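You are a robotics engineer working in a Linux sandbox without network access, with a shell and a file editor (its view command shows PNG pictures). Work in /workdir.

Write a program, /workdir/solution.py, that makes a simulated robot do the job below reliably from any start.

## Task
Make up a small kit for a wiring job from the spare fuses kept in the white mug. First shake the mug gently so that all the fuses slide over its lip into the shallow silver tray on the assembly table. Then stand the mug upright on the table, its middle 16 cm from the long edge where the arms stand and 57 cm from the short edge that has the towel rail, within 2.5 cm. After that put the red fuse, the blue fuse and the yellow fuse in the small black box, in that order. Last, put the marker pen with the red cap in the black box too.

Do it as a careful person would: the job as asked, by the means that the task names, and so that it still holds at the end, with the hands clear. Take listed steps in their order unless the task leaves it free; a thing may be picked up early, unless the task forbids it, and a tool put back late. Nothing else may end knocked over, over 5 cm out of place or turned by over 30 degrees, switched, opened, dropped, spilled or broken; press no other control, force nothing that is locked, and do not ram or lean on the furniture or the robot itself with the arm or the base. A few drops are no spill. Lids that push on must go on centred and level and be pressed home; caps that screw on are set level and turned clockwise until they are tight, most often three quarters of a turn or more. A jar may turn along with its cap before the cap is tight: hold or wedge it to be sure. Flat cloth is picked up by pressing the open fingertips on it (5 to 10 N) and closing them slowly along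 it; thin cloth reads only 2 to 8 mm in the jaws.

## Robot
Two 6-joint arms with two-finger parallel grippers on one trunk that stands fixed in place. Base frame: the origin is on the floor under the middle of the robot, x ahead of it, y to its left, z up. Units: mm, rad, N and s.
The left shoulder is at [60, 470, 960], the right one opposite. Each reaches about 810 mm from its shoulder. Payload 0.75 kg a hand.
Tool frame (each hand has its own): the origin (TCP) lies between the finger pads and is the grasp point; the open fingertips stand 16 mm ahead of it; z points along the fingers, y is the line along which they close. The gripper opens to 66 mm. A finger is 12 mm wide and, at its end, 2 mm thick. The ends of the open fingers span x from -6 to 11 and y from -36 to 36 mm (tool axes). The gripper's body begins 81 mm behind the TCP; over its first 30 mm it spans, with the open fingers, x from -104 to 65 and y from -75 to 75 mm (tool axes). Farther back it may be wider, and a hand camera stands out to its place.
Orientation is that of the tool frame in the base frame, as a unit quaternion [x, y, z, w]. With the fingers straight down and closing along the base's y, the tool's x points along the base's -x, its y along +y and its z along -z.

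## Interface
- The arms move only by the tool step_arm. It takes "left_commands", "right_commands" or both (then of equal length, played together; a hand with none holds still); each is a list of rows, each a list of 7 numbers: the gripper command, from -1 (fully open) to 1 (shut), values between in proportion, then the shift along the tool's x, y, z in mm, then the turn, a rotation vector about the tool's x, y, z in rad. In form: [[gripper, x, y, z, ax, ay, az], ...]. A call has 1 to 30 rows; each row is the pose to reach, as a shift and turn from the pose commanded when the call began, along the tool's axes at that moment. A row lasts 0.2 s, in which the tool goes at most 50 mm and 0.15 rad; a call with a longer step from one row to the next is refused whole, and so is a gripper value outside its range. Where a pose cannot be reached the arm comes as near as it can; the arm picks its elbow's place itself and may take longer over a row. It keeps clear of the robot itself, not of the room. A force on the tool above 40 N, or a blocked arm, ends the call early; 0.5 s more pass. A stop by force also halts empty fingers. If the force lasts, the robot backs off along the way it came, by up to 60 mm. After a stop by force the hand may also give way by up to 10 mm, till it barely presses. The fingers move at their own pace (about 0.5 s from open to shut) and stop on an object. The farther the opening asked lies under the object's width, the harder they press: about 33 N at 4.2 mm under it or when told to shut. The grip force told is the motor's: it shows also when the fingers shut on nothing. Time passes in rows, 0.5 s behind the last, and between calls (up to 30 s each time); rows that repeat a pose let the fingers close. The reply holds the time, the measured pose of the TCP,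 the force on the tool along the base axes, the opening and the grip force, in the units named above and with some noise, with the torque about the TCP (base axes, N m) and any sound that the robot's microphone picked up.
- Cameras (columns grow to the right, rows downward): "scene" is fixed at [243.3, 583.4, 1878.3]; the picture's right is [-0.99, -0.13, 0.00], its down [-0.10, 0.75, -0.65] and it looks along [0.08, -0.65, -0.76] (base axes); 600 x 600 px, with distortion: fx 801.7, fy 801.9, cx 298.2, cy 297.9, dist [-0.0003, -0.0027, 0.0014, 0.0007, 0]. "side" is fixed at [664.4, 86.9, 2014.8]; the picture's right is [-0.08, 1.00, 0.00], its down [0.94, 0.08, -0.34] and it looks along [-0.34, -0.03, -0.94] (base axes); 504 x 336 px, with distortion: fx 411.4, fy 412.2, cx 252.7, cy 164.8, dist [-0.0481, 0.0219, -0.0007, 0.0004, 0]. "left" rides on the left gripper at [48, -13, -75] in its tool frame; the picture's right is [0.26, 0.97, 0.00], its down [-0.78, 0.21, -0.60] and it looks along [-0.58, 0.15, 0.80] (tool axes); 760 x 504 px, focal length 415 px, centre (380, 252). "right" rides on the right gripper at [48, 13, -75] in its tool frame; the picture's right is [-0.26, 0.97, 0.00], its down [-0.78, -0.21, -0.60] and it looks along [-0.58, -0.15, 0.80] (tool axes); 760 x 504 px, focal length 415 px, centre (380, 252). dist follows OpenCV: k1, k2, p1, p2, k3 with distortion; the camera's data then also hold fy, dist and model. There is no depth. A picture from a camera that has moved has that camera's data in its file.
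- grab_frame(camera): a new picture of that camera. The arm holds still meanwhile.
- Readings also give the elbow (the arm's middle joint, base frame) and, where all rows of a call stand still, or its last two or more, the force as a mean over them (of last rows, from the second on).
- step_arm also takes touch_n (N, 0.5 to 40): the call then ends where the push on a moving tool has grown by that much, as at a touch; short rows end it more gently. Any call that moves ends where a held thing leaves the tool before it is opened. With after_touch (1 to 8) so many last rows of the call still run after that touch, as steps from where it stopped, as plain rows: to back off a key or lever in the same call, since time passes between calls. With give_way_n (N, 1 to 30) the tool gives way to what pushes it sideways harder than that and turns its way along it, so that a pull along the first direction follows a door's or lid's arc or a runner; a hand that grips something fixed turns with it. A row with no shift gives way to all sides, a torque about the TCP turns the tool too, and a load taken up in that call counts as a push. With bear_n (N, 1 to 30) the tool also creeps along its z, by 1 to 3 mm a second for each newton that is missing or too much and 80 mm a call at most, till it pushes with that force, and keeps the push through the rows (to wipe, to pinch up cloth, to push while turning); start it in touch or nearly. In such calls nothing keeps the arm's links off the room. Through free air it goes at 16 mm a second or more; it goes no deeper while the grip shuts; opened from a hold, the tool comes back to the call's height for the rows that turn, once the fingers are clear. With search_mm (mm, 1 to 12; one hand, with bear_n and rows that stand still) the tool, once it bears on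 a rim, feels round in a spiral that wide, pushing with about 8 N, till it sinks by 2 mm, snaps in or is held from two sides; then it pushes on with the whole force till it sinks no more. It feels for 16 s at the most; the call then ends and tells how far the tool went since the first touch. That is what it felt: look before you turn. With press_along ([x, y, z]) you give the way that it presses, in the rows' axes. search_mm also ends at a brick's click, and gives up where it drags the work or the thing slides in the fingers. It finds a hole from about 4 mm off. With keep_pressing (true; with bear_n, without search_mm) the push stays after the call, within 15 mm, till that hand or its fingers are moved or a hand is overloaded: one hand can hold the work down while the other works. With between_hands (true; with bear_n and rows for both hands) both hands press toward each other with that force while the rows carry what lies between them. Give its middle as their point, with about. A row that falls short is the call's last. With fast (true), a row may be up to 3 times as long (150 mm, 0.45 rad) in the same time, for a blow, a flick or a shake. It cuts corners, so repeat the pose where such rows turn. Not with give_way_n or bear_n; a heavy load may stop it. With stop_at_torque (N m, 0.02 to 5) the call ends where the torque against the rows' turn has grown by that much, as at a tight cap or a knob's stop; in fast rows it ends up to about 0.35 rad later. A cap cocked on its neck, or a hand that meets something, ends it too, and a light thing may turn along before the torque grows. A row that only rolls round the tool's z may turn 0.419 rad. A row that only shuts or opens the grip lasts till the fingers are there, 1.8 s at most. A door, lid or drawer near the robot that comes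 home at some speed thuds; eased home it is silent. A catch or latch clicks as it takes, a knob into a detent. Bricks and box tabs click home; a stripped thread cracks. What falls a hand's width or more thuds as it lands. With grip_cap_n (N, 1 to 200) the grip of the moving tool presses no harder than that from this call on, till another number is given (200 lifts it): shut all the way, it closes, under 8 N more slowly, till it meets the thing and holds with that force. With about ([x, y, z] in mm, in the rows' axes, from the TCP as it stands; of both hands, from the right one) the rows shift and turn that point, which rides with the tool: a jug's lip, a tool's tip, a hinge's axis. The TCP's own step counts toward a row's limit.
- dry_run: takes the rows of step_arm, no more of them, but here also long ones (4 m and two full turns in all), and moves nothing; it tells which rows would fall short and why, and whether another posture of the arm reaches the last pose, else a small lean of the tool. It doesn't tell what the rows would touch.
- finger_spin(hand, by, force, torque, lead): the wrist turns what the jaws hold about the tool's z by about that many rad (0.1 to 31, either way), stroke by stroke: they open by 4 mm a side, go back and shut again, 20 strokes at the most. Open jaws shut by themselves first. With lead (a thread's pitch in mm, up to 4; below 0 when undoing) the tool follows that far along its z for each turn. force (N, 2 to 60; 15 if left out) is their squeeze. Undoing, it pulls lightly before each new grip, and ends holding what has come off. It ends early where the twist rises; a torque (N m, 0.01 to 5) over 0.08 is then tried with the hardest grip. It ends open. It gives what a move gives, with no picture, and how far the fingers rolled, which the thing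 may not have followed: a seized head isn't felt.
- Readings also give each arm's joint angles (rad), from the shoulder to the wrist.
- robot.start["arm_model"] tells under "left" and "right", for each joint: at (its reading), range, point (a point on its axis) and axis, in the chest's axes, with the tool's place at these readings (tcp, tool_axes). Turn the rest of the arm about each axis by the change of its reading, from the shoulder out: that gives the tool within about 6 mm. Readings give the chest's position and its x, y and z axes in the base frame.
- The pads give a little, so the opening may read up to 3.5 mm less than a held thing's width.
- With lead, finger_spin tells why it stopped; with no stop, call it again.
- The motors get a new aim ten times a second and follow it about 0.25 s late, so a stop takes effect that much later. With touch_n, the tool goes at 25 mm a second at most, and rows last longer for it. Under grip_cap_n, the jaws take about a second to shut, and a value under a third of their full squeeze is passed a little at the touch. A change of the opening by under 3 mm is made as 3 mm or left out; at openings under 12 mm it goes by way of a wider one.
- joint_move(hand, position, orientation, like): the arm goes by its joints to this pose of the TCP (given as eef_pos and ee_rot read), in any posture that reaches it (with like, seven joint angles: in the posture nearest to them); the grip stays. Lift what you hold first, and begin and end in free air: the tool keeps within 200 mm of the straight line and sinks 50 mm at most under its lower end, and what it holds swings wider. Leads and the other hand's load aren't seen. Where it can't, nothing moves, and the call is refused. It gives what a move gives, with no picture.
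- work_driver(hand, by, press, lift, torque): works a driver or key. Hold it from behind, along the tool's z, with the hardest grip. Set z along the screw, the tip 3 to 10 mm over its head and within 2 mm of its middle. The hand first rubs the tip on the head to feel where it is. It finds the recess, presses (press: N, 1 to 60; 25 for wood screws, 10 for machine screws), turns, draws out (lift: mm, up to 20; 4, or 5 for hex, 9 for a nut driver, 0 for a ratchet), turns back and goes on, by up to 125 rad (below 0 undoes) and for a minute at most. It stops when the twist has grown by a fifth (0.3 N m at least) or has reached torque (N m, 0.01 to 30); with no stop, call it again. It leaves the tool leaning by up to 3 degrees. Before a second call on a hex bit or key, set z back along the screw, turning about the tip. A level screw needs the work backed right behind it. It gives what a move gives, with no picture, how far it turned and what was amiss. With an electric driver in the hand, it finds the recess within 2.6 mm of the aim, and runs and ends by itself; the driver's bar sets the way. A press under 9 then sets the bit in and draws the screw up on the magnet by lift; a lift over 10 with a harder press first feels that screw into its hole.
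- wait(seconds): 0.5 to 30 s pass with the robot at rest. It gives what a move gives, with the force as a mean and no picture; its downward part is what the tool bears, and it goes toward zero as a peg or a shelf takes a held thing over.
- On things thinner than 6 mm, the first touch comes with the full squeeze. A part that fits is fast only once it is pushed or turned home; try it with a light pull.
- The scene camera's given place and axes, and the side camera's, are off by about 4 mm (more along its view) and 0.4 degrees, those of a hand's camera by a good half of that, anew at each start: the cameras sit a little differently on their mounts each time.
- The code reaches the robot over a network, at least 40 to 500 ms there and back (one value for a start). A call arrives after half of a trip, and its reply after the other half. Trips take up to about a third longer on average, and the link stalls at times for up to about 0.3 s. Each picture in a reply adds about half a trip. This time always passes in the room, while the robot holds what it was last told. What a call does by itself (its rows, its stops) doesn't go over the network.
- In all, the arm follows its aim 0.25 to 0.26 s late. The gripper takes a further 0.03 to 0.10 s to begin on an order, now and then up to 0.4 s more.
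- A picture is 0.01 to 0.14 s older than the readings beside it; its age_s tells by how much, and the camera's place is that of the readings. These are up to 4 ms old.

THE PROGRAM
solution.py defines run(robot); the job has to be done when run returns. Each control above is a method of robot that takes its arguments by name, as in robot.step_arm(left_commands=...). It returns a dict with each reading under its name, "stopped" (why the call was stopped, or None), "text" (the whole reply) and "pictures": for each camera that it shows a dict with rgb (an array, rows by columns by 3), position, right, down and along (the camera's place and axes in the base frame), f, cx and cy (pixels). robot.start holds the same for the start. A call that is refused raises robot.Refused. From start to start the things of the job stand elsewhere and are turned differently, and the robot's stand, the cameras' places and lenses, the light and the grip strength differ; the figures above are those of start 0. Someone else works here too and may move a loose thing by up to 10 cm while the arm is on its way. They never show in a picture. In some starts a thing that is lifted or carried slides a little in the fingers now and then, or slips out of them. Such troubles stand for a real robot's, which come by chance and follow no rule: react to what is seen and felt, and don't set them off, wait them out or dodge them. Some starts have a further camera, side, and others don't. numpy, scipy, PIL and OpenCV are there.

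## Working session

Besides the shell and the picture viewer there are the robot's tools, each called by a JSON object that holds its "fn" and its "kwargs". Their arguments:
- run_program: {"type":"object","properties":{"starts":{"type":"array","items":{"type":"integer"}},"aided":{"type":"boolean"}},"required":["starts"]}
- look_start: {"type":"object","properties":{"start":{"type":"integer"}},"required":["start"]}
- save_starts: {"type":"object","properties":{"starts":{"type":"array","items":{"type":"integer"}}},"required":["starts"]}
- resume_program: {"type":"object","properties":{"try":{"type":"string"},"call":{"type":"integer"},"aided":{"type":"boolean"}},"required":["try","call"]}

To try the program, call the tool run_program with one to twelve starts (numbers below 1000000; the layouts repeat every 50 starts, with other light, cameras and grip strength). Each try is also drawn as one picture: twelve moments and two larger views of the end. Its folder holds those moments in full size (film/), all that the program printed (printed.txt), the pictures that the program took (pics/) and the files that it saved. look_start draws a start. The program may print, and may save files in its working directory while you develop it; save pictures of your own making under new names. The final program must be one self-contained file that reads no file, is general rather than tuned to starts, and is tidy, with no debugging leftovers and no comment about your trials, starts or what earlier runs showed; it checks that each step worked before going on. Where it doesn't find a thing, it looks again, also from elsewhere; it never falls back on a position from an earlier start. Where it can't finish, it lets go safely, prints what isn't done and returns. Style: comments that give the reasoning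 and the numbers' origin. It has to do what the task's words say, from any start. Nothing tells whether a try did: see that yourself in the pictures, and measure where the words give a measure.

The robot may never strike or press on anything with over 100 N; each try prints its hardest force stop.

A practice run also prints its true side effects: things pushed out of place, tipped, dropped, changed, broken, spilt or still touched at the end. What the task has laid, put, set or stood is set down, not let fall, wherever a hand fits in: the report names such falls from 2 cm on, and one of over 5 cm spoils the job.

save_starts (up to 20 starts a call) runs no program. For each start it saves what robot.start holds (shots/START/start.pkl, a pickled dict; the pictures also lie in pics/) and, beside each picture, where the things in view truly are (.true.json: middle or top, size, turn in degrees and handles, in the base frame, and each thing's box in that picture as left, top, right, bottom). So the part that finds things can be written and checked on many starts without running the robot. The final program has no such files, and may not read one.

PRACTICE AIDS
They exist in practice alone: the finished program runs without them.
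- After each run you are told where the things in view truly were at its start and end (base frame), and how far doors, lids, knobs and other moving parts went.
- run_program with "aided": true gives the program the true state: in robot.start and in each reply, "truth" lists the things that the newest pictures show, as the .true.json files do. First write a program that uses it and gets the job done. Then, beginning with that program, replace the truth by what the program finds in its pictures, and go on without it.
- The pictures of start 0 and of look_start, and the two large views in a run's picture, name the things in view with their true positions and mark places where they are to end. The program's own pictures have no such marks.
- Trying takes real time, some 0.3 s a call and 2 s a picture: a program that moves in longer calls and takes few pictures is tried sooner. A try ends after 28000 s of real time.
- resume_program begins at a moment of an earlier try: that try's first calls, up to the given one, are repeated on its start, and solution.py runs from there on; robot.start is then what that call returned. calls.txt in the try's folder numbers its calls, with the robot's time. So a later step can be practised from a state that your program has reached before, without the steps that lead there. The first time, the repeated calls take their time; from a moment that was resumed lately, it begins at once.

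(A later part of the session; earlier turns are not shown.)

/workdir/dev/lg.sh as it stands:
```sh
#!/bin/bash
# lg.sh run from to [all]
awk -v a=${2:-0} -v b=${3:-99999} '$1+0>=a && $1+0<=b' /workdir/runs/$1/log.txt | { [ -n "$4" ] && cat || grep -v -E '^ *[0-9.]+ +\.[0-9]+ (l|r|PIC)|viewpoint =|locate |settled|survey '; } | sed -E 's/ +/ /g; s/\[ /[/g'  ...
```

```bash
cd /workdir && cat dev/fm.py | head -30; cat dev/spy.py | head -120
```

```text
import sys,cv2,numpy as np
# fm.py cols scale run n n n ... [run n ...]   (n:z = zoom x2 round the fit)
cols,sc=int(sys.argv[1]),float(sys.argv[2]); ims=[]
for a in sys.argv[3:]:
    if 'start' in a: run=a; continue
    im=cv2.imread(f'/workdir/runs/{run}/f{int(a.split(":")[0]):03d}.jpg')
    if ':' in a:
        g=(im[...,1]>200)&(im[...,0]<90)&(im[...,2]<90); g[:30]=0; ys,xs=np.nonzero(g); c=np.clip([int(np.median(xs)),int(np.median(ys))],[190,126],[im.shape[1]-190,im.shape[0]-126]) if len(xs) else (380,252)
        top=im[:28,:400].copy(); im=cv2.resize(im[c[1]-126:c[1]+126,c[0]-190:c[0]+190],None,fx=2,fy=2,interpolation=cv2.INTER_CUBIC); im[:28,:400]=top
    ims.append(cv2.resize(im,None,fx=sc*min(1,504/im.shape[0]),fy=sc*min(1,504/im.shape[0]),interpolation=cv2.INTER_AREA))
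H=max(i.shape[0] for i in ims);W=max(i.shape[1] for i in ims)
M=np.zeros((H*((len(ims)+cols-1)//cols),W*cols,3),np.uint8)
for k,i in enumerate(ims): M[k//cols*H:k//cols*H+i.shape[0],k%cols*W:k%cols*W+i.shape[1]]=i
cv2.imwrite('/workdir/v/a.png',M)


# ======================= DEV ONLY =======================
import pickle as _pk, time as _tm, builtins as _bi, traceback as _tb
np.set_printoptions(precision=1, suppress=True, linewidth=250)
_S = dict(T={}, depth=0, clock=0, n=0, log=[], txt=None, setbacks=[], ind=0)
def _say(*a):
    if _S['txt'] is None: _S['txt'] = open('log.txt', 'w')
    _bi.print('%6.1f' % _S['clock'], ' ' * _S['ind'], *a, file=_S['txt'], flush=True)
def print(*a):
    _say('PRINT', *a)
    if a[0] == 'Setback:': _S['setbacks'].append('%.0f' % _S['clock'])
    else: _bi.print(*[str(x)[:50] for x in a], 'setbacks', len(_S['setbacks']))
def _truth(items):
    T = _S['T']; fs = []
    for o in items:
        n = o['name'] if o['name'] != 'parts tray' else ('tray' if o['size'][2] < 40 else 'box')
        n = 'pen' if n == 'marker pen' else n
        if n == 'fuse': fs.append(o); continue
        if n in ('tray', 'box', 'pen', 'mug') and n in T and n not in [a.held for a in _S['job'].arms] and n not in _S.get('was', ()):
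            if np.abs(np.subtract(T[n]['centre'], o['centre'])).max() > 3: _say('MOVED', n, T[n]['centre'], T[n]['yaw'], '->', o['centre'], o['yaw'], o['tilt'])
        T[n] = o
    T['fuses'] = fs; _S['was'] = [a.held for a in _S['job'].arms] if 'job' in _S else []
def _true_fit(n, near=None):
    T = _S['T']
    if n == 'corner' and 'assembly table' in T:
        top = T['assembly table']['top']; return Fit(np.array([top[0] - 412, top[1] + 923, 920.]), 0.), 0
    if n in FUSES:
        if not T.get('fuses'): return None
        c = near.place + 6 * near.axes[:, 1]; o = min(T['fuses'], key=lambda o: length(o['centre'] - c))
        return Fit(np.array(o['centre']) - 6 * near.axes[:, 1], np.radians(o['yaw'])), o['tilt']
    if n not in T: return None
    o = T[n]; a = np.radians(o['yaw']); c = np.array(o['centre'], float)
    if n == 'mug': c -= 19 * flat(a)
    return Fit(np.array([c[0], c[1], c[2] if n == 'pen' else c[2] - o['size'][2] / 2]), a), o['tilt']
class _Spy:
    def __init__(s, r): s.r = r; s.start = r.start; s.Refused = r.Refused; s.calls = 0
    def step_arm(s, **k):
        r = s.r.step_arm(**k); _S['clock'] = r['clock']; s.calls += 1
        h = 'left' if 'left_commands' in k else 'right'
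        extra = [l for l in r['text'].split('\n') if not l.startswith(('left', 'right', 'chest', 'clock', 'stopped', 'truth'))]
        _say('.%d' % s.calls, h[0], len(k[h + '_commands']), np.array(r[h + '_eef_pos']), 'F', np.round(r[h + '_contact_force']), 'w', r[h + '_width'], r[h + '_grasp_force'], 'J', np.round(np.array(r[h + '_joint angles'])[[1, 3, 5]] * 100).astype(int), (r['stopped'] or '')[:60], extra or '')
        return r
    def grab_frame(s, camera):
        r = s.r.grab_frame(camera=camera); s.calls += 1
        if 'truth' in r: _truth(r['truth'])
        _say('.%d' % s.calls, 'PIC', camera)
        return r
def _draw(view, name, fit, path):
    im = np.ascontiguousarray(view.rgb[..., ::-1]).copy()
    cs, _ = cv2.findContours(view.open, cv2.RETR_LIST, cv2.CHAIN_APPROX_SIMPLE); cv2.drawContours(im, cs, -1, (255, 0, 255), 1)
    R = fit.axes; o = fit.place if name in LOOSE else view.pivot + rot(fit.tilt) @ (fit.place - view.pivot)
    for m in SHAPES[name]:
        P = o + R @ m[:3]; t = R @ m[3:6]; c = P - view.eye
        if (R @ m[6:9]) @ c > 0 or m[10]: continue
        s = np.cross(t, c); d = length(s); s /= d; r = m[9]
        P = P + np.cross(t, s) * r * r / d + s * r * np.sqrt(max(0, 1 - r * r / d / d))
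        if (P - view.eye) @ view.axes[2] < 5: continue
        a, b = (np.clip(view.pixels(np.array([P - 1.2 * t, P + 1.2 * t])) - 0.5, -3000, 3000) * 16).astype(int)
        cv2.line(im, tuple(a), tuple(b), (0, 255, 0), 1, cv2.LINE_AA, 4)
    cv2.putText(im, path + ' %s q%.2f' % (name, fit.quality), (4, 20), 0, 0.7, (0, 255, 255), 2)
    cv2.imwrite(path + '.jpg', im)
def _wrap_fit(f):
    def g(view, name, *a, **k):
        _S['depth'] += 1; t = _tm.process_time()
        try: fit = f(view, name, *a, **k)
        finally: _S['depth'] -= 1
        if _S['depth'] == 0:
            if fit is None: _say('   ', f.__name__, name, None); return fit
            _S['n'] += 1; tf = _true_fit(name, fit)
            per = np.pi / 2 if name in FUSES else 2 * np.pi if name == 'mug' else np.pi
            err = 'ERR %s yaw %.1f ttilt %d' % (fit.place - tf[0].place, np.degrees(wrap(fit.heading - tf[0].heading, per)), tf[1]) if tf else ''
            _say('   #%d' % _S['n'], f.__name__, name, fit.place, 'h %.0f' % np.degrees(fit.heading), 'tilt', np.degrees(fit.tilt[:2]), 'q %.2f seen %.2f' % (fit.quality, fit.seen), err, '%.1fs' % (_tm.process_time() - t))
            _draw(view, name, fit, 'f%03d' % _S['n'])
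            _S['log'].append(dict(n=_S['n'], f=f.__name__, name=name, png=cv2.imencode('.png', view.rgb)[1] if view is not _S.get('lastview') else None, open=np.packbits(view.open), eye=view.eye, axes=view.axes, focal=view.focal, middle=view.middle,
                                  pivot=view.pivot, on_hand=view.on_hand, fit=tuple(fit), args=[tuple(x) if isinstance(x, tuple) else x for x in a if not callable(x) and not (isinstance(x, np.ndarray) and x.size > 500)], kw={n: tuple(x) if isinstance(x, tuple) else x for n, x in k.items()}, T=dict(_S['T']),
                                  things={n: tuple(x) for n, x in _S['job'].things.items()}))
            _S['lastview'] = view
        return fit
    return g
refine, search, find_fuse = map(_wrap_fit, (refine, search, find_fuse))
def _short(x):
    if isinstance(x, Arm): return x.side
    if isinstance(x, Plan): return 'Plan(%.1f at %s h %.0f p %.0f open %.0f)' % (x.cost, x.place, np.degrees(heading_of(x.axes[:, 1])) - 90, np.degrees(np.arcsin(np.clip(-x.axes[2, 2], -1, 1))), x.opening)
    if isinstance(x, (View, Fit)): return '_'
    if isinstance(x, (tuple, list)): return ' '.join(map(_short, x))
    if isinstance(x, np.ndarray) and x.ndim > 1: return '[]'
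    if isinstance(x, (float, np.floating)): return '%.1f' % x
    return str(x)
def _wrap(cls, n, enter=True):
    f = getattr(cls, n)
    def g(s, *a, **k):
        if enter: _say(n, _short(a))
        _S['ind'] += 1
        try: r = f(s, *a, **k)
        finally: _S['ind'] -= 1
        if r is not None and n not in ('locate', 'view_from'): _say(n, '=', _short(r), ('| off %s' % (s.place - a[0])) if n == 'press' else '')
        if n == 'settle': _say('settled', s.place - a[0], '%.1f' % np.degrees(length(rotvec(s.axes.T @ a[1]))), np.round(s.trail * 1000).astype(int).tolist())
        if n == 'take_mug' or n == 'check_grip' or (n == 'swing_mug'):
            arm = r if n == 'take_mug' else a[0]
            if arm.held: p, R = arm.load_pose(); _say('   LOAD', arm.held, p + (R @ [19, 0, 47.5] if arm.held == 'mug' else 0), 'tilt %.1f' % np.degrees(np.arccos(R[2, 2])), 'true(last pic)', {k: _S['T'].get(arm.held, {}).get(k) for k in ('centre', 'tilt', 'yaw')})
        if n == 'fuses_in': _say('   TRUE fuses', [(o['centre'], o['yaw'], o['tilt']) for o in _S['T'].get('fuses', [])])
        return r
    setattr(cls, n, g)
for _n in 'recover steer survey locate fuses_in check_grip get_bearings mug_shift take_mug swing_mug set_mug_down pour stand_mug take put draw_out fetch_fuse get_at find_lost slide_tray pull_tray put_tray_back box_up clear_away'.split(): _wrap(Job, _n)
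for _n in 'grasp wall drop fingertip handle pour viewpoint'.split(): _wrap(Planner, _n, False)
for _n in 'press'.split(): _wrap(Arm, _n, False)
_wrap(Arm, 'fold'); _wrap(Job, 'mug_cost', False)
_stays = Job.tray_stays
def _stays2(s, arm, first):
    views = []; look = s.fixed_view
    s.fixed_view = lambda c: (views.append(look(c)), views[-1])[1]
    try: r = _stays(s, arm, first)
    finally: del s.fixed_view
    first = copy(first); first.open = views[0].open; fit = s.things['tray']
    m = [v.quality(SHAPES['tray'], *pose_of('tray', fit), 1.5) for v in (first, views[0])]
    _S['n'] += 1; _draw(views[0], 'tray', fit, 'f%03d' % _S['n'])
    _say('   #%d' % _S['n'], 'tray_stays', r, 'seen %.2f drop %.2f' % (m[0][1], m[0][0] - m[1][0]), 'true mug', _S['T']['mug']['centre'], _S['T']['mug']['tilt'], 'read', arm.load_pose()[0] + arm.load_pose()[1] @ [19, 0, 47.5], 'fuses', [o['centre'] for o in _S['T']['fuses']])
    return r
Job.tray_stays = _stays2
```

```bash
cd /workdir && python dev/fm.py 2 1 033_start143 11 12 && W=190 dev/lg.sh 032_start143 40 85 all | head -50
```

```text
 40.2 .21 l 4 [415. 160.7 997. ] F [-14. 6. -1.] w 29.9 0.1 J [19 189 101] 
 41.4 .22 l 3 [413.8 153.6 995.8] F [-12. 7. 0.] w 29.9 0.1 J [20 189 99] 
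 42.6 .23 l 3 [415.2 148.2 991.6] F [-11. 6. 1.] w 29.9 0.0 J [21 188 98] 
 43.9 .24 l 3 [415.3 141.6 989. ] F [-13. 8. -1.] w 29.9 0.0 J [23 187 97] 
 45.1 .25 l 3 [414.7 136. 985.3] F [-11. 8. 2.] w 29.9 0.0 J [24 187 96] 
 45.1 press = -0.1 | off [-0.5 -0.3 0.4]
 46.8 .26 l 4 [415.8 134. 986.9] F [-2. 3. 4.] w 11.2 26.5 J [24 186 96] 
 50.2 .27 l 14 [415.2 135.8 1038. ] F [-2. -1. -13.] w 9.9 27.0 J [17 177 102] 
 50.2 .28 PIC left
 50.2 check_grip left _
 50.2 #12 refine mug [483.7 139.7 978.3] h -177 tilt [-0.2 4. ] q 0.74 seen 0.21 ERR [3.8 9.4 14.8] yaw -3.8 ttilt 9 1.0s
 50.2 LOAD mug [463.8 138.6 1022.4] tilt 4.0 true(last pic) {'centre': [461.0, 128.0, 1011.0], 'tilt': 9, 'yaw': -173.0}
 50.2 swing_mug left [521.4 136.5 0. 0. 0. ] 12
 52.8 .29 l 2 [418.9 135. 1048. ] F [-4. 0. -13.] w 9.9 26.7 J [16 173 103] 
 52.8 LOAD mug [468.4 136.3 1035.6] tilt 0.4 true(last pic) {'centre': [461.0, 128.0, 1011.0], 'tilt': 9, 'yaw': -173.0}
 52.8 take_mug = left 
 52.8 LOAD mug [468.4 136.3 1035.6] tilt 0.4 true(last pic) {'centre': [461.0, 128.0, 1011.0], 'tilt': 9, 'yaw': -173.0}
 52.8 pour = [] 7.6 
 52.8 swing_mug left [487. -64. 0.7 0. 1.5] 12
 58.3 .30 l 23 [458.6 -94.2 1089.3] F [-17. 18. -4.] w 9.7 27.2 J [62 118 60] 
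 58.3 LOAD mug [454.1 -98.2 1038.6] tilt 83.0 true(last pic) {'centre': [461.0, 128.0, 1011.0], 'tilt': 9, 'yaw': -173.0}
 58.3 .31 PIC scene
 58.3 #13 tray_stays True seen 0.25 drop 0.00 true mug [447.0, -113.0, 1031.0] 87 read [454.1 -98.2 1038.6] fuses [[423.0, -138.0, 998.0], [423.0, -123.0, 999.0], [429.0, -117.0, 999.0]]
 58.3 swing_mug left [487.3 -92. 0.7 0. 1.7] 4
 61.7 .32 l 11 [475.5 -105.4 1084.4] F [-19. 17. -2.] w 9.7 27.1 J [74 108 68] 
 61.7 LOAD mug [461.6 -118. 1036.9] tilt 97.8 true(last pic) {'centre': [447.0, -113.0, 1031.0], 'tilt': 87, 'yaw': -81.0}
 61.7 .33 PIC scene
 61.7 #14 tray_stays True seen 0.15 drop 0.01 true mug [453.0, -134.0, 1031.0] 101 read [461.6 -118. 1036.9] fuses [[423.0, -163.0, 1007.0], [446.0, -139.0, 992.0], [440.0, -124.0, 989.0]]
 61.7 swing_mug left [487. -64. 0.7 0. 1.9] 4
 66.2 .34 l 17 [489.6 -68.2 1079.4] F [14. -13. -8.] w 9.7 26.9 J [70 122 80] 
 66.2 LOAD mug [470.3 -84.5 1035. ] tilt 105.9 true(last pic) {'centre': [453.0, -134.0, 1031.0], 'tilt': 101, 'yaw': 18.0}
 66.2 .35 PIC scene
 66.2 #15 tray_stays True seen 0.00 drop 0.00 true mug [461.0, -100.0, 1030.0] 109 read [470.3 -84.5 1035. ] fuses [[468.0, -89.0, 976.0], [499.0, -5.0, 928.0], [492.0, -20.0, 936.0]]
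 66.2 swing_mug left [487.3 -92. 0.7 0. 2. ] 4
 70.5 .36 l 16 [501. -81.8 1089.5] F [-14. 14. -2.] w 9.7 27.3 J [77 110 80] 
 70.5 LOAD mug [477.3 -102.5 1049.2] tilt 114.2 true(last pic) {'centre': [461.0, -100.0, 1030.0], 'tilt': 109, 'yaw': 24.0}
 70.5 .37 PIC scene
 70.5 #16 tray_stays True seen 0.01 drop 0.01 true mug [467.0, -119.0, 1045.0] 118 read [477.3 -102.5 1049.2] fuses [[533.0, -103.0, 928.0], [499.0, -5.0, 928.0], [492.0, -19.0, 936.0]]
 70.5 swing_mug left [487. -64. 0.7 0. 2.1] 4
 76.1 .38 l 23 [512.9 -47.1 1076.8] F [14. -14. -9.] w 9.7 26.7 J [74 123 92] 
 76.1 LOAD mug [485.2 -71.1 1041.2] tilt 122.1 true(last pic) {'centre': [467.0, -119.0, 1045.0], 'tilt': 118, 'yaw': 29.0}
 76.1 .39 PIC scene
 76.1 #17 tray_stays True seen 0.00 drop 0.00 true mug [475.0, -88.0, 1038.0] 126 read [485.2 -71.1 1041.2] fuses [[533.0, -103.0, 928.0], [499.0, -5.0, 928.0], [492.0, -19.0, 936.0]]
 76.1 swing_mug left [487.3 -92. 0.7 0. 2.3] 4
 80.7 .40 l 18 [524.8 -62.4 1081.1] F [-19. 18. -1.] w 9.7 26.6 J [82 111 90] 
 80.7 LOAD mug [493.8 -89.6 1051. ] tilt 130.1 true(last pic) {'centre': [475.0, -88.0, 1038.0], 'tilt': 126, 'yaw': 31.0}
 80.7 pour = False 
 80.7 pour 
 80.7 set_mug_down left
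 80.7 swing_mug left [487. -64. 0.7 0. 1.5] 12
```

View /workdir/v/a.png

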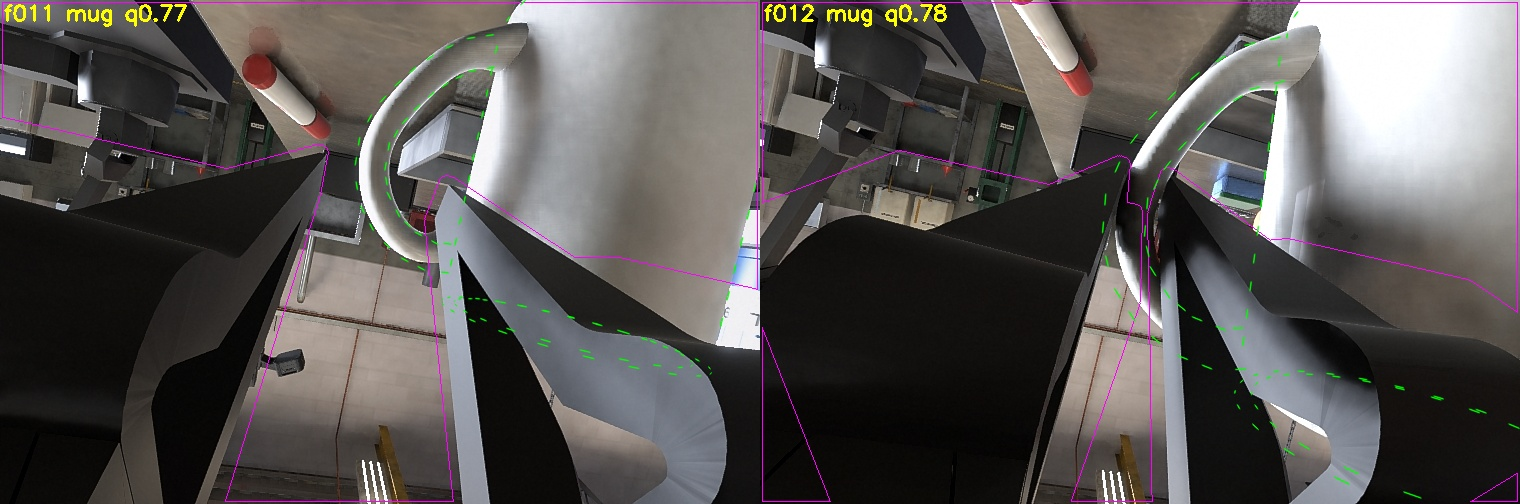

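```bash
cd /workdir && cat runs/033_start143/printed.txt | head; sed -n 25,34p runs/033_start143/calls.txt | cut -c1-300; grep -l "held thing left" runs/0[12-3]*/log.txt | while read f; do echo $f; grep -h -B3 "held thing left" $f | grep -v PRINT | sed -E 's/ +/ /g' | cut -c1-170 | tail -3; done | tail -80
```

```text
Not done: shake the fuses into the tray; stand the setbacks 30
RESULT mug axis [-134.3 -357.2] cpu 328 setbacks 30
25 43.5 s step_arm
26 45.1 s step_arm
27 48.5 s step_arm
28 48.7 s grab_frame
29 50.9 s step_arm
30 55.7 s step_arm
31 57.1 s step_arm
32 58.6 s step_arm
33 62.6 s step_arm
34 62.7 s grab_frame
runs/014_start2/log.txt
 604.8 press = 10.5 | off [ 2.1 1.4 10.7]
 607.7 .259 r 6 [365.9 0.4 948.8] F [ 0. -3. 6.] w 28.1 13.9 
 609.6 .260 r 12 [365.3 0.9 950.3] F [5. 8. 4.] w 0.0 18.7 stopped in row 3 (right hand): the held thing left the tool; the commanded pose is now the measured one 
runs/015_start17/log.txt
 238.9 LOAD mug [ 555.4 -82.8 1022.4] tilt 83.9 true(last pic) {'centre': [541.0, -99.0, 1001.0], 'tilt': 79, 'yaw': -137.0}
 238.9 swing_mug [502.7 -25.8 0.5 0. 1.5] 12
 241.0 .122 l 11 [ 523. -64. 1077.4] F [-1. 0. -2.] w 0.0 16.1 stopped in row 5 (left hand): the held thing left the tool; the commanded pose is now the measured one ['st
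runs/015_start34/log.txt
 935.6 LOAD mug [ 559.2 -17.5 1033.1] tilt 84.0 true(last pic) {'centre': [561.0, -27.0, 1050.0], 'tilt': 90, 'yaw': 111.0}
 935.6 swing_mug [584.5 64.6 0.9 0.2 1.5] 12
 937.7 .528 l 5 [ 566.5 12.7 1076.1] F [-2. 1. -1.] w 0.0 21.4 stopped in row 4 (left hand): the held thing left the tool; the commanded pose is now the measured one 
runs/018_start19/log.txt
 525.5 .253 r 3 [452. -39.3 948.1] F [-10. -7. 0.] w 47.8 0.1 J [ 51 134 85] 
 525.5 press = 1.7 | off [ 1.4 -0. 1.9]
 529.3 .254 r 6 [456.3 -38.7 953.9] F [5. 3. 2.] w 0.0 17.4 J [ 51 134 85] stopped in row 6 (right hand): the held thing left the tool; 
runs/019_start34/log.txt
 258.3 press = 0.8 | off [-1.4 -1.9 1.2]
 260.2 .118 l 4 [542.1 121.9 975.1] F [-13. 8. 0.] w 9.0 27.0 J [ 40 149 49] 
 263.9 .119 l 15 [ 543.8 126.1 1018.8] F [-1. -0. 1.] w 0.0 18.7 J [ 36 140 62] stopped in row 12 (left hand): the held thing left the tool; 
runs/028_start42/log.txt
 338.7 .158 r 6 [467.7 -50. 961.7] F [-16. -8. 0.] w 28.1 13.4 J [ 72 100 132] 
 341.1 .159 r 9 [468.2 -50.4 979.3] F [ 1. 2. -8.] w 28.1 13.3 J [ 71 96 136] 
 343.9 .160 r 8 [ 482.1 -89. 1009.4] F [-6. -3. -2.] w 0.0 10.7 J [ 67 92 146] stopped in row 8 (right hand): the held thing left the tool; 
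runs/031_start117/log.txt
 279.0 steer right box Plan(1.5 at [ 454.6 -204.5 948.3] h -267 p 75 open 36) 91.0 65.0
 282.7 .109 r 11 [ 455.6 -202.7 1053.9] F [18. 11. 4.] w 26.6 0.1 J [ 33 117 153] 
 283.7 .110 r 3 [ 455. -204.1 1053. ] F [-6. -4. -4.] w 3.0 0.0 J [ 33 117 153] stopped in row 1 (right hand): the held thing left the tool; ['heard: thud']
runs/033_start143/log.txt
 50.9 pour = [] 8.6 
 50.9 swing_mug left [487.4 -64.5 0.7 0. 1.5] 12
 55.7 .30 l 23 [ 427. -47.5 1118.8] F [-1. 0. -0.] w 0.0 21.3 J [ 47 117 84] stopped in row 18 (left hand): the held thing left the tool; ['heard: thud, thud, thud, thud'
```

```bash
cd /workdir && cat dev/lib.py | head -40; cat dev/t_inhand.py; sed -n 1,100p src/10_geometry.py
```

```text
import glob,sys,pickle,time,cv2,numpy as np
sys.path.insert(0,'/workdir/dev')
from data import *
from tr import load
from mont import mont
np.set_printoptions(precision=1,suppress=True,linewidth=200)
for _f in sorted(glob.glob(__import__('os').environ.get('SRC','/workdir/src')+'/*.py')): exec(compile(open(_f).read(),_f,'exec'))
def true_fit(T,n):
    o=T['marker pen' if n=='pen' else n]; a=np.radians(o['yaw']); c=np.array(o['centre'],float)
    if n=='mug': c-=19*flat(a)
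    return Fit(np.array([c[0],c[1],c[2] if n=='pen' else 920.]),a)
def true_corner(T):
    top=T['assembly table']['top']; return np.array([top[0]-412,top[1]+923,920.])
def canvas(view,sc=1):
    im=np.ascontiguousarray(view.rgb[...,::-1]).copy()
    cs,_=cv2.findContours(view.open,cv2.RETR_LIST,cv2.CHAIN_APPROX_SIMPLE); cv2.drawContours(im,cs,-1,(255,0,255),1)
    return im if sc==1 else cv2.resize(im,None,fx=sc,fy=sc,interpolation=cv2.INTER_CUBIC)
def draw(view,name,fit,im=None,col=(0,255,0),sc=1):
    marks=SHAPES[name]
    if im is None: im=canvas(view,sc)
    R=rot(fit.tilt)@rot(fit.heading*UP); o=fit.place if name=='pen' or name in FUSES else view.pivot+rot(fit.tilt)@(fit.place-view.pivot)
    for m in marks:
        P=o+R@m[:3];t=R@m[3:6];c=P-view.eye
        if (R@m[6:9])@c>0: continue
        s=np.cross(t,c);d=np.linalg.norm(s);s/=d;r=m[9]
        P=P+np.cross(t,s)*r*r/d+s*r*np.sqrt(max(0,1-r*r/d/d))
        if (P-view.eye)@view.axes[2]<5: continue
        a,b=(np.clip(view.pixels(np.array([P-1.5*t,P+1.5*t]))*sc-0.5,-3000,3000)*16).astype(int)
        if m[10]==0: cv2.line(im,tuple(a),tuple(b),col,1,cv2.LINE_AA,4)
        elif name not in FUSES: cv2.circle(im,tuple((a+b)//2),24,(255,128,0),-1,cv2.LINE_AA,4)
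    return im
_M={}
def view_of(e,at=None):
    p=pic(e); h=hand(e)
    if h:
        key=(e['run'],e['cam'])
        if key not in _M:
            st=[x for x in entries(e['run']) if x['cam']==e['cam'] and hand(x)[2]>60][:3]
            _M[key]=max((mount_error(pic(x),*hand(x)) for x in st),key=lambda x:x[1])[0]
        p['position']=p['position']-h[1]@_M[key]
import glob,re,numpy as np
out=[]
for f in sorted(glob.glob('/workdir/runs/02[6-9]_start*/log.txt')+glob.glob('/workdir/runs/03*_start*/log.txt')):
    L=open(f).read().split('\n')
    for i,l in enumerate(L):
        if 'check_grip' in l:
            m=re.search(r'#(\d+) refine mug .* tilt \[([^\]]+)\] q (\S+) seen (\S+) ERR \[([^\]]+)\] yaw (\S+) ttilt (\d+)',L[i+1])
            if m:
                t=np.array(m.group(2).split(),float)
                if int(m.group(7))>=10 or np.hypot(*t)>10 or float(m.group(3))<0.72: print(f.split('/')[-2],m.group(1),'fit %.0f true %s'%(np.hypot(*t),m.group(7)),'q',m.group(3),m.group(4),'yaw',m.group(6))
                out.append((np.hypot(*t),int(m.group(7)),float(m.group(3))))
out=np.array(out); print(len(out),np.percentile(out[:,1],[10,50,90,100]),np.percentile(out[:,2],[10,50,90]))

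# ---------------------------------------------------------------------------------- geometry

UP = np.array([0.0, 0.0, 1.0])
DEGREE = np.pi / 180
RANDOM = np.random.default_rng(0)

TABLE = 920.0                                 # height of the table's top
TRAY_SIZE = np.array([160.0, 110.0, 30.0])
BOX_SIZE = np.array([130.0, 120.0, 55.0])
WALL, FLOOR = 3.5, 4.0                        # thickness, in both the tray and the box
MUG_RADIUS, MUG_HEIGHT = 39.0, 95.0
PEN_SIZE = np.array([135.0, 18.0, 18.0])
FUSE_BODY = np.array([29.0, 20.0, 8.0])       # the two blades stand out along its +y
BLADE = 12.0
# Centre line of the mug's handle, which defines the mug's +x.
HANDLE = np.array([(r, 0, z) for r, z in (
    (40, 79.5), (48, 80.3), (56, 78), (63.3, 73.3), (68.7, 66.6), (71.7, 58.5), (72, 50),
    (69.6, 42), (65.6, 35.2), (61, 29), (55.5, 23.2), (48.6, 18), (40, 14.5))])

# A box with its upright edges rounded by `radius`. Coming nearer than `margin` costs, and a touch
# costs `weight`. Throughout the planning, a cost of 1 is a blemish and one of 10 is a real risk.
Solid = namedtuple("Solid", "middle half margin weight radius axes", defaults=(0, 0, 0, np.eye(3)))


def rot(vector):
    """Rotation matrices of rotation vectors."""
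    return Rotation.from_rotvec(vector).as_matrix()


def rotvec(matrix):
    return Rotation.from_matrix(matrix).as_rotvec()


def flat(angle):
    """Level unit vectors with these headings."""
    return np.stack([np.cos(angle), np.sin(angle), 0.0 * angle], axis=-1)


def heading_of(vector):
    return np.arctan2(vector[..., 1], vector[..., 0])


def length(vector):
    return np.linalg.norm(vector, axis=-1)


def ramp(value, low, high):
    """0 at `low`, 1 at `high`, and constant beyond."""
    return np.clip((value - low) / (high - low), 0, 1)


def wrap(angle, period=2 * np.pi):
    return (angle + period / 2) % period - period / 2


def grid(*axes):
    """All combinations of the values, one to a row."""
    return np.stack(np.meshgrid(*axes, indexing="ij"), -1).reshape(-1, len(axes)).astype(float)


def turned(axes, vectors):
    """Each vector turned by its own matrix."""
    return (axes @ np.asarray(vectors, float)[..., None])[..., 0]


def tool_axes(heading, pitch):
    """A tool that points along `heading`, `pitch` under the horizon, and closes level."""
    return rot(np.multiply.outer(heading, UP)) @ rot(np.multiply.outer(np.pi / 2 + pitch, [0, 1, 0]))


def gap(solid, points):
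    """Distance of points from a solid, negative inside."""
    x, y, z = np.moveaxis(abs((points - np.float32(solid.middle)) @ np.float32(solid.axes)) - np.float32(solid.half), -1, 0)
    across = np.hypot(np.maximum(x, 0), np.maximum(y, 0)) + np.minimum(np.maximum(x, y), 0) - solid.radius
    return np.hypot(np.maximum(across, 0), np.maximum(z, 0)) + np.minimum(np.maximum(across, z), 0)


def outline(name):
    """Points on the surface of a thing, in its own frame."""
    if name == "mug":
        return np.array([MUG_RADIUS * flat(a) + z * UP for a in np.arange(12) * np.pi / 6 for z in (0, 48, 95)])
    if name == "pen":
        return np.array([(x, 8.5 * np.sin(a), 8.5 * np.cos(a)) for x in np.linspace(-67, 67, 12) for a in np.arange(6) * np.pi / 3])
    if name == "box":
        return grid((-0.5, 0.5), (-0.5, 0.5), (0, 1)) * BOX_SIZE
    if name == "tray":    # a level cut through it
        return grid(np.linspace(-0.5, 0.5, 11), np.linspace(-0.5, 0.5, 8), [0.4]) * TRAY_SIZE
    return np.vstack([grid((-1, 0, 1), (-1, 0, 1), (-1, 1)) * FUSE_BODY / 2, grid((-11.5, 0, 11.5), [10 + BLADE], (-4, 4))])


def finger_corners(opening, depths=(0, 42, 58, 72)):
    """Corners of the wedge-shaped fingers at these depths from the tip: [finger, depth, corner, xyz]."""
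    sections = []
    for depth in depths:
        back, front = -2.5 - 0.19 * depth, np.interp(depth, (0, 42, 58, 72), (8.9, 17.7, 31, 33))
        inner, outer = 0.04 * depth, 1.2 + 0.37 * min(depth, 64)
        sections.append([[x, opening / 2 + y, 16 - depth]
                         for x, y in ((back, inner), (front, inner), (front, outer), (back, outer))])
    return np.array([sections, sections]) * [[[[1, -1, 1]]], [[[1, 1, 1]]]]
```

```bash
cd /workdir && cat src/20_vision.py
```

```text
# ------------------------------------------------------------------------- matching outlines

# What a mark on a shape asks of its pixel: an edge, or a colour. A negative kind asks for its absence.
EDGE, DARK, WHITE, WARM, RED, BLUE, YELLOW = range(7)
FUSES = {"red fuse": RED, "blue fuse": BLUE, "yellow fuse": YELLOW}    # in the task's order
LOOSE = (*FUSES, "pen")                       # these may lie any way; the rest stand upright
BINS = 12                                     # edge directions are told apart in steps of 15 degrees
NEUTRAL, LIKELY = 0.4, 0.7                    # how well a mark fits on clutter, and on the true thing


class Fit(namedtuple("Fit", "place heading tilt quality seen score", defaults=(0 * UP, 0, 0, 0))):
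    """A shape found in a view, with how well the marks in view fit (0 to 1), their share of all
    marks, and both as one score. The tilt (a rotation vector) is a fuse's or the pen's own; for a
    thing that stands on the table it is the camera's error."""

    @property
    def axes(self):
        return rot(self.tilt) @ rot(self.heading * UP)


def line(points, spacing=8.0, radius=0.0, facing=(0, 0, 0), kind=EDGE, weight=1.0):
    """Marks along a polyline, as rows of point, tangent, facing, radius, kind and weight."""
    points = np.array(points, float)
    steps = length(np.diff(points, axis=0))
    ends = np.r_[0, np.cumsum(steps)]
    count = max(1, round(ends[-1] / spacing))
    marks = []
    for along in (np.arange(count) + 0.5) * ends[-1] / count:
        i = np.searchsorted(ends, along) - 1
        tangent = (points[i + 1] - points[i]) / steps[i]
        marks.append([*(points[i] + tangent * (along - ends[i])), *tangent, *facing, radius, kind, weight])
    return np.array(marks)


def tube(points, radius, spacing=8.0, **more):
    """Both outlines of a round bar."""
    return np.vstack([line(points, spacing, side * radius, **more) for side in (-1, 1)])


def ring(radius, height, count=24, outward=False, **more):
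    """A level circle; one that faces outward shows on its near side only."""
    marks = line([radius * flat(a) + height * UP for a in np.linspace(0, 2 * np.pi, 5 * count + 1)],
                 2 * np.pi * radius / count, **more)
    marks[:, 6:8] = outward * marks[:, :2] / radius
    return marks


def open_box(size):
    """Rim, foot and floor edges of a tray; the lower ones show from one side only."""
    marks = []
    for quarter in range(4):
        out, along = flat(quarter * np.pi / 2), flat((quarter + 1) * np.pi / 2)
        half = (abs(along) @ size / 2 - WALL) * along
        for inset, height, facing, weight in ((0, size[2], 0, 1), (WALL, size[2], 0, 1),
                                              (0, 0, 1, 0.5), (WALL, FLOOR, -1, 0.5)):
            middle = (abs(out) @ size / 2 - inset) * out + height * UP
            marks.append(line([middle - half, middle + half], 14, facing=facing * out, weight=weight))
    return np.vstack(marks)


def fuse_shape(colour):
    """The chamfered slab shows the outer outline of a round bar laid along its rim, with its colour
    just inside that and not outside. The label's edge shows on the face toward the camera."""
    x, y, _ = FUSE_BODY / 2 - 4.1
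    rim = np.array([(x, y, 0), (x, -y, 0), (-x, -y, 0), (-x, y, 0), (x, y, 0)])
    marks = [line(rim, 2.5, 3.9), line(rim, 2.5, 2.2, kind=colour, weight=0.6), line(rim, 2.5, 5.5, kind=-colour, weight=0.6)]
    for face, x in ((UP, -11.8), (-UP, 4.1)):
        blade = [(x, 13, 0), (x, 10 + BLADE, 0), (x + 7.7, 10 + BLADE, 0), (x + 7.7, 13, 0)]
        marks += [line(rim + 4 * face + 0.5 * np.sign(rim), 4, facing=face, weight=0.5),
                  line(blade[:2], 3, weight=0.5), line(blade[2:], 3, weight=0.5),
                  line(blade[1:3], 3, facing=UP), line(blade[1:3], 3, facing=-UP)]
    return np.vstack(marks)


def pen_shape():
    """From its +x end: the red cap, a black band, the white barrel and a short red plug."""
    bands = [line([(x, radius * np.sin(a), radius * np.cos(a)) for a in np.linspace(-1, 1, 7)], 4)
             for x, radius in ((67, 7.5), (21, 9), (17.5, 8.5), (-60, 8.3), (-67, 7))]
    return np.vstack([*bands, tube([(22, 0, 0), (64, 0, 0)], 9, 6), tube([(-60, 0, 0), (18, 0, 0)], 8.3, weight=0.7),
                      line([(25, 0, 8), (63, 0, 8)], kind=RED, weight=3),
                      tube([(26, 0, 0), (64, 0, 0)], 15, 20, kind=-RED),
                      line([(-64, 0, 7), (-63, 0, 7)], kind=RED, weight=2),
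                      line([(-54, 0, 8), (14, 0, 8)], 12, kind=WHITE, weight=1.5)])


SHAPES = {
    **{name: fuse_shape(colour) for name, colour in FUSES.items()},
    "tray": open_box(TRAY_SIZE),
    "box": np.vstack([open_box(BOX_SIZE), ring(45, 50, 12, kind=DARK, weight=2)]),
    "mug": np.vstack([ring(39.5, 95), ring(35.3, 94.5, weight=0.5), ring(38, 2, outward=True),
                      tube([(0, 0, 5), (0, 0, 85)], MUG_RADIUS, 7), tube(HANDLE, 4.5, 6),
                      line(HANDLE, kind=WHITE), ring(37, 94, 12, kind=WHITE, weight=2)]),
    "pen": pen_shape(),
    # The table lies toward +x of its long edge and toward -y of the short edge with the towel rail.
    # Its top is warmer in colour than the floor.
    "edge": line([(0, -500, 0), (0, 500, 0)]),
    "corner": np.vstack([line([(0, -200, 0), (0, 0, 0), (200, 0, 0)], 5),
                         line([(15, -200, 0), (15, -15, 0), (100, -15, 0)], 10, kind=WARM),
                         line([(-30, -200, 0), (-30, 15, 0), (25, 15, 0)], 10, kind=-WARM)]),
}


class View:
    """A picture with its camera, prepared for matching shapes against it."""

    def __init__(self, picture, hand=None):
        """`hand` is the TCP, the axes and the opening of the hand that carries the camera."""
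        self.rgb = np.ascontiguousarray(picture["rgb"])
        self.eye = np.array(picture["position"], float)
        self.axes = np.array([picture["right"], picture["down"], picture["along"]], float)
        self.focal = np.array([picture["f"], picture.get("fy", picture["f"])], np.float32)
        self.middle = np.array([picture["cx"], picture["cy"]], np.float32)
        if "dist" in picture:
            lens = np.vstack([np.c_[np.diag(self.focal), self.middle], UP])
            self.rgb = cv2.undistort(self.rgb, lens, np.array(picture["dist"], float))
        self.open = np.zeros(self.rgb.shape[:2], np.uint8)
        self.open[2:-2, 2:-2] = 1
        self.on_hand, self.pivot = bool(hand), hand[0] if hand else self.eye
        for finger in finger_corners(hand[2]) if hand else ():
            for i in range(3):
                self.cover(self.pivot + finger[i:i + 2].reshape(-1, 3) @ hand[1].T)
        # In logarithms, contrasts and colours don't depend on the brightness; 12 keeps grain down.
        self.logs = np.log(cv2.GaussianBlur(self.rgb.astype(np.float32), (0, 0), 0.8) + 12)
        self.gaps = self.edge_gaps()
        red, green, blue = np.moveaxis(self.logs, 2, 0)
        light = np.exp(self.logs.mean(axis=2)) - 12
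        cast = max(np.median(blue - red), -0.1)    # the blue fuse is dull enough for it to matter
        self.colours = np.array([
            0 * light, ramp(light, 95, 55), ramp(light, 100, 160) * ramp(np.ptp(self.logs, axis=2), 0.45, 0.25),
            ramp(red - blue, -0.25, 0.5), ramp(red - green - abs(green - blue), 0.2, 0.65),
            ramp(blue - red - cast, 0.14, 0.42), ramp(green - blue, 0.35, 0.8)])

    def pixels(self, points):
        seen = (points - self.eye) @ self.axes.T
        return seen[..., :2] / np.maximum(seen[..., 2:], 1) * self.focal + self.middle

    def on_level(self, pixels, height):
        """The points at this height that show at these pixels."""
        rays = np.c_[(pixels - self.middle) / self.focal, np.ones(len(pixels))] @ self.axes
        return self.eye + rays * (height - self.eye[2]) / np.minimum(rays[:, 2:], -1e-3)

    def level(self, tilt):
        """Takes a tilt error that a fit has shown out of the camera's pose."""
        self.eye, self.axes = self.pivot + rot(-tilt) @ (self.eye - self.pivot), self.axes @ rot(tilt)

    def cover(self, points, margin=5):
        """Marks the outline of these points as hidden."""
        hull = cv2.convexHull(np.clip(self.pixels(points), -8000, 8000).astype(np.int32))
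        cv2.fillConvexPoly(self.open, hull, 0)
        cv2.polylines(self.open, [hull], True, 0, 2 * margin)

    def paint_over(self, colour, place):
        """Fills in a fuse's white label from its coloured border. From aside only an L of that shows,
        which is made whole by mirroring it through the middle of its longest chord."""
        _, patches = cv2.connectedComponents((self.colours[colour] * self.open > 0.6).astype(np.uint8))
        pixels = np.argwhere(patches)[:, ::-1]
        pixels = pixels[length(self.on_level(pixels, place[2]) - place) < 28]
        if len(pixels):
            patch = patches[pixels[:, 1], pixels[:, 0]]
            hull = cv2.convexHull(pixels[patch == np.bincount(patch).argmax()])[:, 0]
            i, j = divmod(length(hull[:, None] - hull).argmax(), len(hull))
            whole = cv2.convexHull(np.vstack([hull, hull[i] + hull[j] - hull]))
            cv2.fillConvexPoly(self.colours[colour], whole if cv2.contourArea(whole) > 1.2 * cv2.contourArea(hull) else hull, 1)

    def edge_gaps(self):
        """For each direction, every pixel's distance to the nearest edge that runs that way."""
        slopes = [cv2.Sobel(self.logs, cv2.CV_32F, *order) for order in ((1, 0), (0, 1))]
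        strength = np.hypot(*slopes)
        best = strength.argmax(axis=2)[..., None]
        dx, dy = ((1000 * np.take_along_axis(slope, best, 2)[..., 0]).astype(np.int16) for slope in slopes)
        level = 1000 * max(0.12, 2.5 * np.median(strength.max(axis=2)))    # well over the grain
        edges = (cv2.Canny(dx, dy, 0.6 * level, level, L2gradient=True) > 0) & (self.open > 0)
        direction = np.arctan2(dx, -dy) * BINS / np.pi
        others = (~edges | (abs(wrap(direction - k, BINS)) > 1) for k in range(BINS))
        return np.array([cv2.distanceTransform(other.astype(np.uint8), cv2.DIST_L2, 3) for other in others])

    def match(self, marks, places, axes, slack, hidden=NEUTRAL):
        """For each pose, how well the marks fit to within `slack` mm, and the share of them in view.
        A mark that something else hides counts as `hidden`."""
        marks = marks.astype(np.float32)
        axes = (self.axes @ axes).astype(np.float32)
        at, tangent, facing = (np.moveaxis(axes @ marks[:, i:i + 3].T, 1, 0) for i in (0, 3, 6))
        origins = ((places - self.eye) @ self.axes.T).astype(np.float32)
        at = at + origins.T[..., None]
        shown = (facing * at).sum(axis=0) <= -0.2 * marks[:, 6:9].any(axis=1) * at[2]    # not edge-on
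        kind, weight = marks[:, 10].astype(int), marks[:, 11] / marks[:, 11].sum()
        if marks[:, 9].any():    # move such marks from the bar's axis to where the line of sight grazes it
            radius = np.outer(-np.sign((axes[..., 2] * origins).sum(axis=1)), marks[:, 9])    # from below, sides swap
            side = np.cross(tangent, at, axis=0)
            square = (side * side).sum(axis=0) + 1
            at = (at + np.cross(tangent, side, axis=0) * radius ** 2 / square
                  + side * radius * np.sqrt(np.maximum(1 - radius ** 2 / square, 0.1) / square))
        depth = np.maximum(at[2], 1)
        x, y = at[0] / depth, at[1] / depth
        rows, columns = self.open.shape
        u = np.clip(x * self.focal[0] + self.middle[0], 0, columns - 1).astype(int)
        v = np.clip(y * self.focal[1] + self.middle[1], 0, rows - 1).astype(int)
        seen = shown & (self.open[v, u] > 0) & (depth > 1)
        direction = np.arctan2(tangent[1] - y * tangent[2], tangent[0] - x * tangent[2])
        gap = self.gaps[np.rint(direction * BINS / np.pi).astype(int) % BINS, v, u]
        fit = np.where(kind == EDGE, 1 / (1 + (gap / (0.7 + slack * self.focal[0] / depth)) ** 2),
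                       abs(self.colours[abs(kind), v, u] - (kind < 0)))
        return np.where(seen, fit, np.where(shown, hidden, NEUTRAL)) @ weight, seen @ weight

    def quality(self, marks, place, axes, slack):
        """The same for one pose, counting only the marks in view."""
        (fit,), (seen,) = self.match(marks, place[None], axes[None], slack)
        return NEUTRAL + (fit - NEUTRAL) / max(seen, 0.1), seen


def climb(score, start, spread, slacks, count=400):
    """Cross-entropy search for the best score near `start`; `spread` holds the first steps as rows."""
    best = start
    for slack in slacks:
        tries = np.vstack([best, start + RANDOM.normal(size=(count, len(spread))) @ spread])
        elite = tries[np.argsort(-score(tries, slack))[:count // 6]]
        best, spread = elite[0], (elite - start) / np.sqrt(len(elite))
        start = elite.mean(axis=0)
    return best


def refine(view, name, guess, shift=10.0, turn=6 * DEGREE, lift=5.0, tilt=2.5 * DEGREE, room=None, rough=False):
    """Fits a shape near `guess`, which may be off by about the amounts given.

    A hand's camera is truly tilted about the TCP, which makes standing things seem to lean. That
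    tilt is fitted along, and the place returned is where the TCP must read to be at the thing.
    Fuses and the pen may truly lean; a fuse stays within its `room`, and hardly higher than on
    another. A `rough` guess comes from a search: it is only climbed from, and counts as more
    likely to lie flat than to lean as guessed.
    """
    marks, loose, free = SHAPES[name], name in LOOSE, float(view.on_hand)
    pivot, likely_tilt = guess.place if loose else view.pivot, 0 * UP if rough else guess.tilt
    hidden = NEUTRAL if rough and name not in FUSES else LIKELY    # else a partly hidden thing is drawn into view
    start = np.r_[pivot + rot(guess.tilt) @ (guess.place - pivot), guess.heading, guess.tilt[:2]]
    scales = np.array([shift, shift, free * lift, turn, free * tilt, free * tilt])
    spread = np.vstack([np.diag(np.minimum(scales * [1, 1, 1, 1, 1.5, 1.5], [3, 3, 2, 0.15, 0.25, 0.25])),
                        np.r_[free * 0.025 * (guess.place - view.eye), 0, 0, 0]])

    def unpack(tries):
        tilts = tries[:, 4:] @ np.eye(2, 3)
        places = tries[:, :3] if loose else pivot + turned(rot(-tilts), tries[:, :3] - pivot)
        return places, tilts, rot(tilts) @ rot(tries[:, 3:4] * UP)

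    def score(tries, slack):
        places, tilts, axes = unpack(tries)
        errors = np.c_[(places - guess.place) / [shift, shift, lift], (tries[:, 3] - guess.heading) / turn,
                       length(tilts - likely_tilt) / tilt * (not (rough and name in FUSES))]
        doubt = np.log1p(errors ** 2 / 2).sum(axis=1)
        if name in FUSES:    # most rest squarely on a face, and some on an edge
            lean = np.arccos(abs(axes[:, 2]).max(axis=1).clip(0, 1))
            doubt += 2.5 * ramp(lean, 2 * DEGREE, 12 * DEGREE) + 1.25 * (abs(axes[:, 2, 2]) < 0.7)
        if room:
            corners = places[:, None] + outline(name) @ np.swapaxes(axes, 1, 2)
            height = corners[..., 2].min(axis=1) - (room.middle[2] - room.half[2])
            doubt += np.maximum([gap(room, corners).max(axis=1) - 5, -height - 1, (height - FUSE_BODY[2]) / 3], 0).sum(axis=0)
        return view.match(marks, tries[:, :3], axes, slack, hidden)[0] - 0.012 * doubt

    tries = start[None] if rough else start + RANDOM.normal(size=(2000, 6)) * scales
    slacks = np.geomspace(3, 0.5, 16 if free else 8) * (0.5 if name in FUSES else 1)
    tries = tries[np.argsort(-score(tries, slacks[0]))[:4]]
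    tries[-1] = start
    tops = np.array([climb(score, one, spread, slacks) for one in tries])
    best = tops[[score(tops, 2 * slacks[-1]).argmax()]]
    places, tilts, axes = unpack(best)
    quality, seen = view.quality(marks, best[0, :3], axes[0], 2 * slacks[-1])
    if name in FUSES:    # they differ in nothing but colour
        quality = min(quality, 0.4 + view.quality(marks[marks[:, 10] > 0], best[0, :3], axes[0], 1)[0])
    return Fit(places[0], best[0, 3], tilts[0], quality, seen, score(best, 2 * slacks[-1])[0])


def search(view, name, places, headings, tilts=0 * UP, slack=5.0, keep=5, **doubts):
    """Tries a shape at many poses, each a place, a heading and a tilt, and refines the best few."""
    tries = np.c_[places, headings, np.broadcast_to(tilts, places.shape)]
    for step, share in ((5 if len(tries) > 8000 else 1, 0.08), (1, 0.3)):
        scores = [view.match(SHAPES[name][::step], part[:, :3], rot(part[:, 4:]) @ rot(part[:, 3:4] * UP), slack)[0]
                  for part in np.array_split(tries, len(tries) // 2000 + 1)]
        tries = tries[np.argsort(-np.concatenate(scores))[:max(200, int(share * len(tries)))]]
    fits = []
    while len(tries) and len(fits) < keep:
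        guess = Fit(tries[0, :3], tries[0, 3], tries[0, 4:])
        fits.append(refine(view, name, guess, 30, 30 * DEGREE, rough=True, **doubts))
        apart = tries - tries[0]
        tries = tries[(length(apart[:, :2]) > 14) | (abs(wrap(apart[:, 3])) > 0.3) | (length(apart[:, 4:]) > 0.3)]
    return max(fits, key=lambda fit: fit.score)


def find_fuse(view, name, room):
    """The fuse of this colour that rests on the floor of `room`, if its colour shows there at all."""
    floor, (rows, columns) = room.middle[2] - room.half[2], view.open.shape
    pixels = grid(range(0, columns, 3), range(0, rows, 3)).astype(int)
    points = view.on_level(pixels, floor + FUSE_BODY[2])
    colour = (view.colours[FUSES[name]] * view.open)[pixels[:, 1], pixels[:, 0]] * (gap(room, points) < 15)
    strongest = np.argsort(-colour)[:600]
    points, colour = points[strongest], np.maximum(colour[strongest] - 0.4, 0)
    if colour.sum() < 1:
        return None
    near = length(points[:, None] - points) < 20
    middle = np.average(points, axis=0, weights=colour * near[(near @ colour).argmax()])
    view.paint_over(FUSES[name], middle)
    fits = []
    for lean, ways in ((0, 1), (30, 6), (60, 8), (90, 10)):    # from lying flat to standing on edge
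        x, y, heading, way = grid(range(-8, 9, 4), range(-8, 9, 4), range(0, 360, 20), np.arange(ways) * 360 / ways).T
        tilts = lean * DEGREE * flat(way * DEGREE)
        lowest = ((rot(tilts) @ rot(np.outer(heading * DEGREE, UP)))[:, 2] @ outline(name).T).min(axis=1, keepdims=True)
        places = view.on_level(view.pixels(middle[None]), floor - lowest) + np.c_[x, y, 0 * x]
        fits.append(search(view, name, places, heading * DEGREE, tilts, 1.5, 3, lift=3.0, tilt=6 * DEGREE, room=room))
    return max((fit for fit in fits if fit.seen > 0.3), key=lambda fit: fit.score, default=None)


def find_long_edge(view):
    """The table's near edge. The stand has edges along it, but no straight metre lies farther out."""
    tries = grid(np.arange(150, 520, 2), [0], [TABLE], np.arange(-10, 10, 0.25) * DEGREE)
    fit, seen = view.match(SHAPES["edge"], tries[:, :3], rot(tries[:, 3:] * UP), 1.5)
    quality = NEUTRAL + (fit - NEUTRAL) / np.maximum(seen, 0.4)
    quality *= abs(tries[:, 3] - tries[quality.argmax(), 3]) < 0.8 * DEGREE    # they are all parallel
    outermost = tries[quality > 0.72 * quality.max(), 0].max()
    best = np.argmax(quality * (tries[:, 0] > outermost - 12))
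    return Fit(tries[best, :3], tries[best, 3], quality=quality[best])


def mount_error(picture, tcp, axes, opening):
    """How far the fingers show from where they should (tool axes), and the score of that fit."""
    marks = []
    for tip, root in finger_corners(opening)[:, :2]:
        marks += [line([tip[0], tip[1]], 2), line([tip[0], root[0]], 4), line([tip[2], root[2]], 4)]
    view, marks = View(picture), np.vstack(marks)

    def score(shifts, slack):
        fit = view.match(marks, tcp + shifts @ axes.T, np.tile(axes, (len(shifts), 1, 1)), slack)[0]
        return fit - 0.001 * length(shifts) ** 2

    shift = climb(score, np.zeros(3), 2.5 * np.eye(3), np.geomspace(2, 0.2, 10))
    return shift, score(shift[None], 0.3)[0]
```

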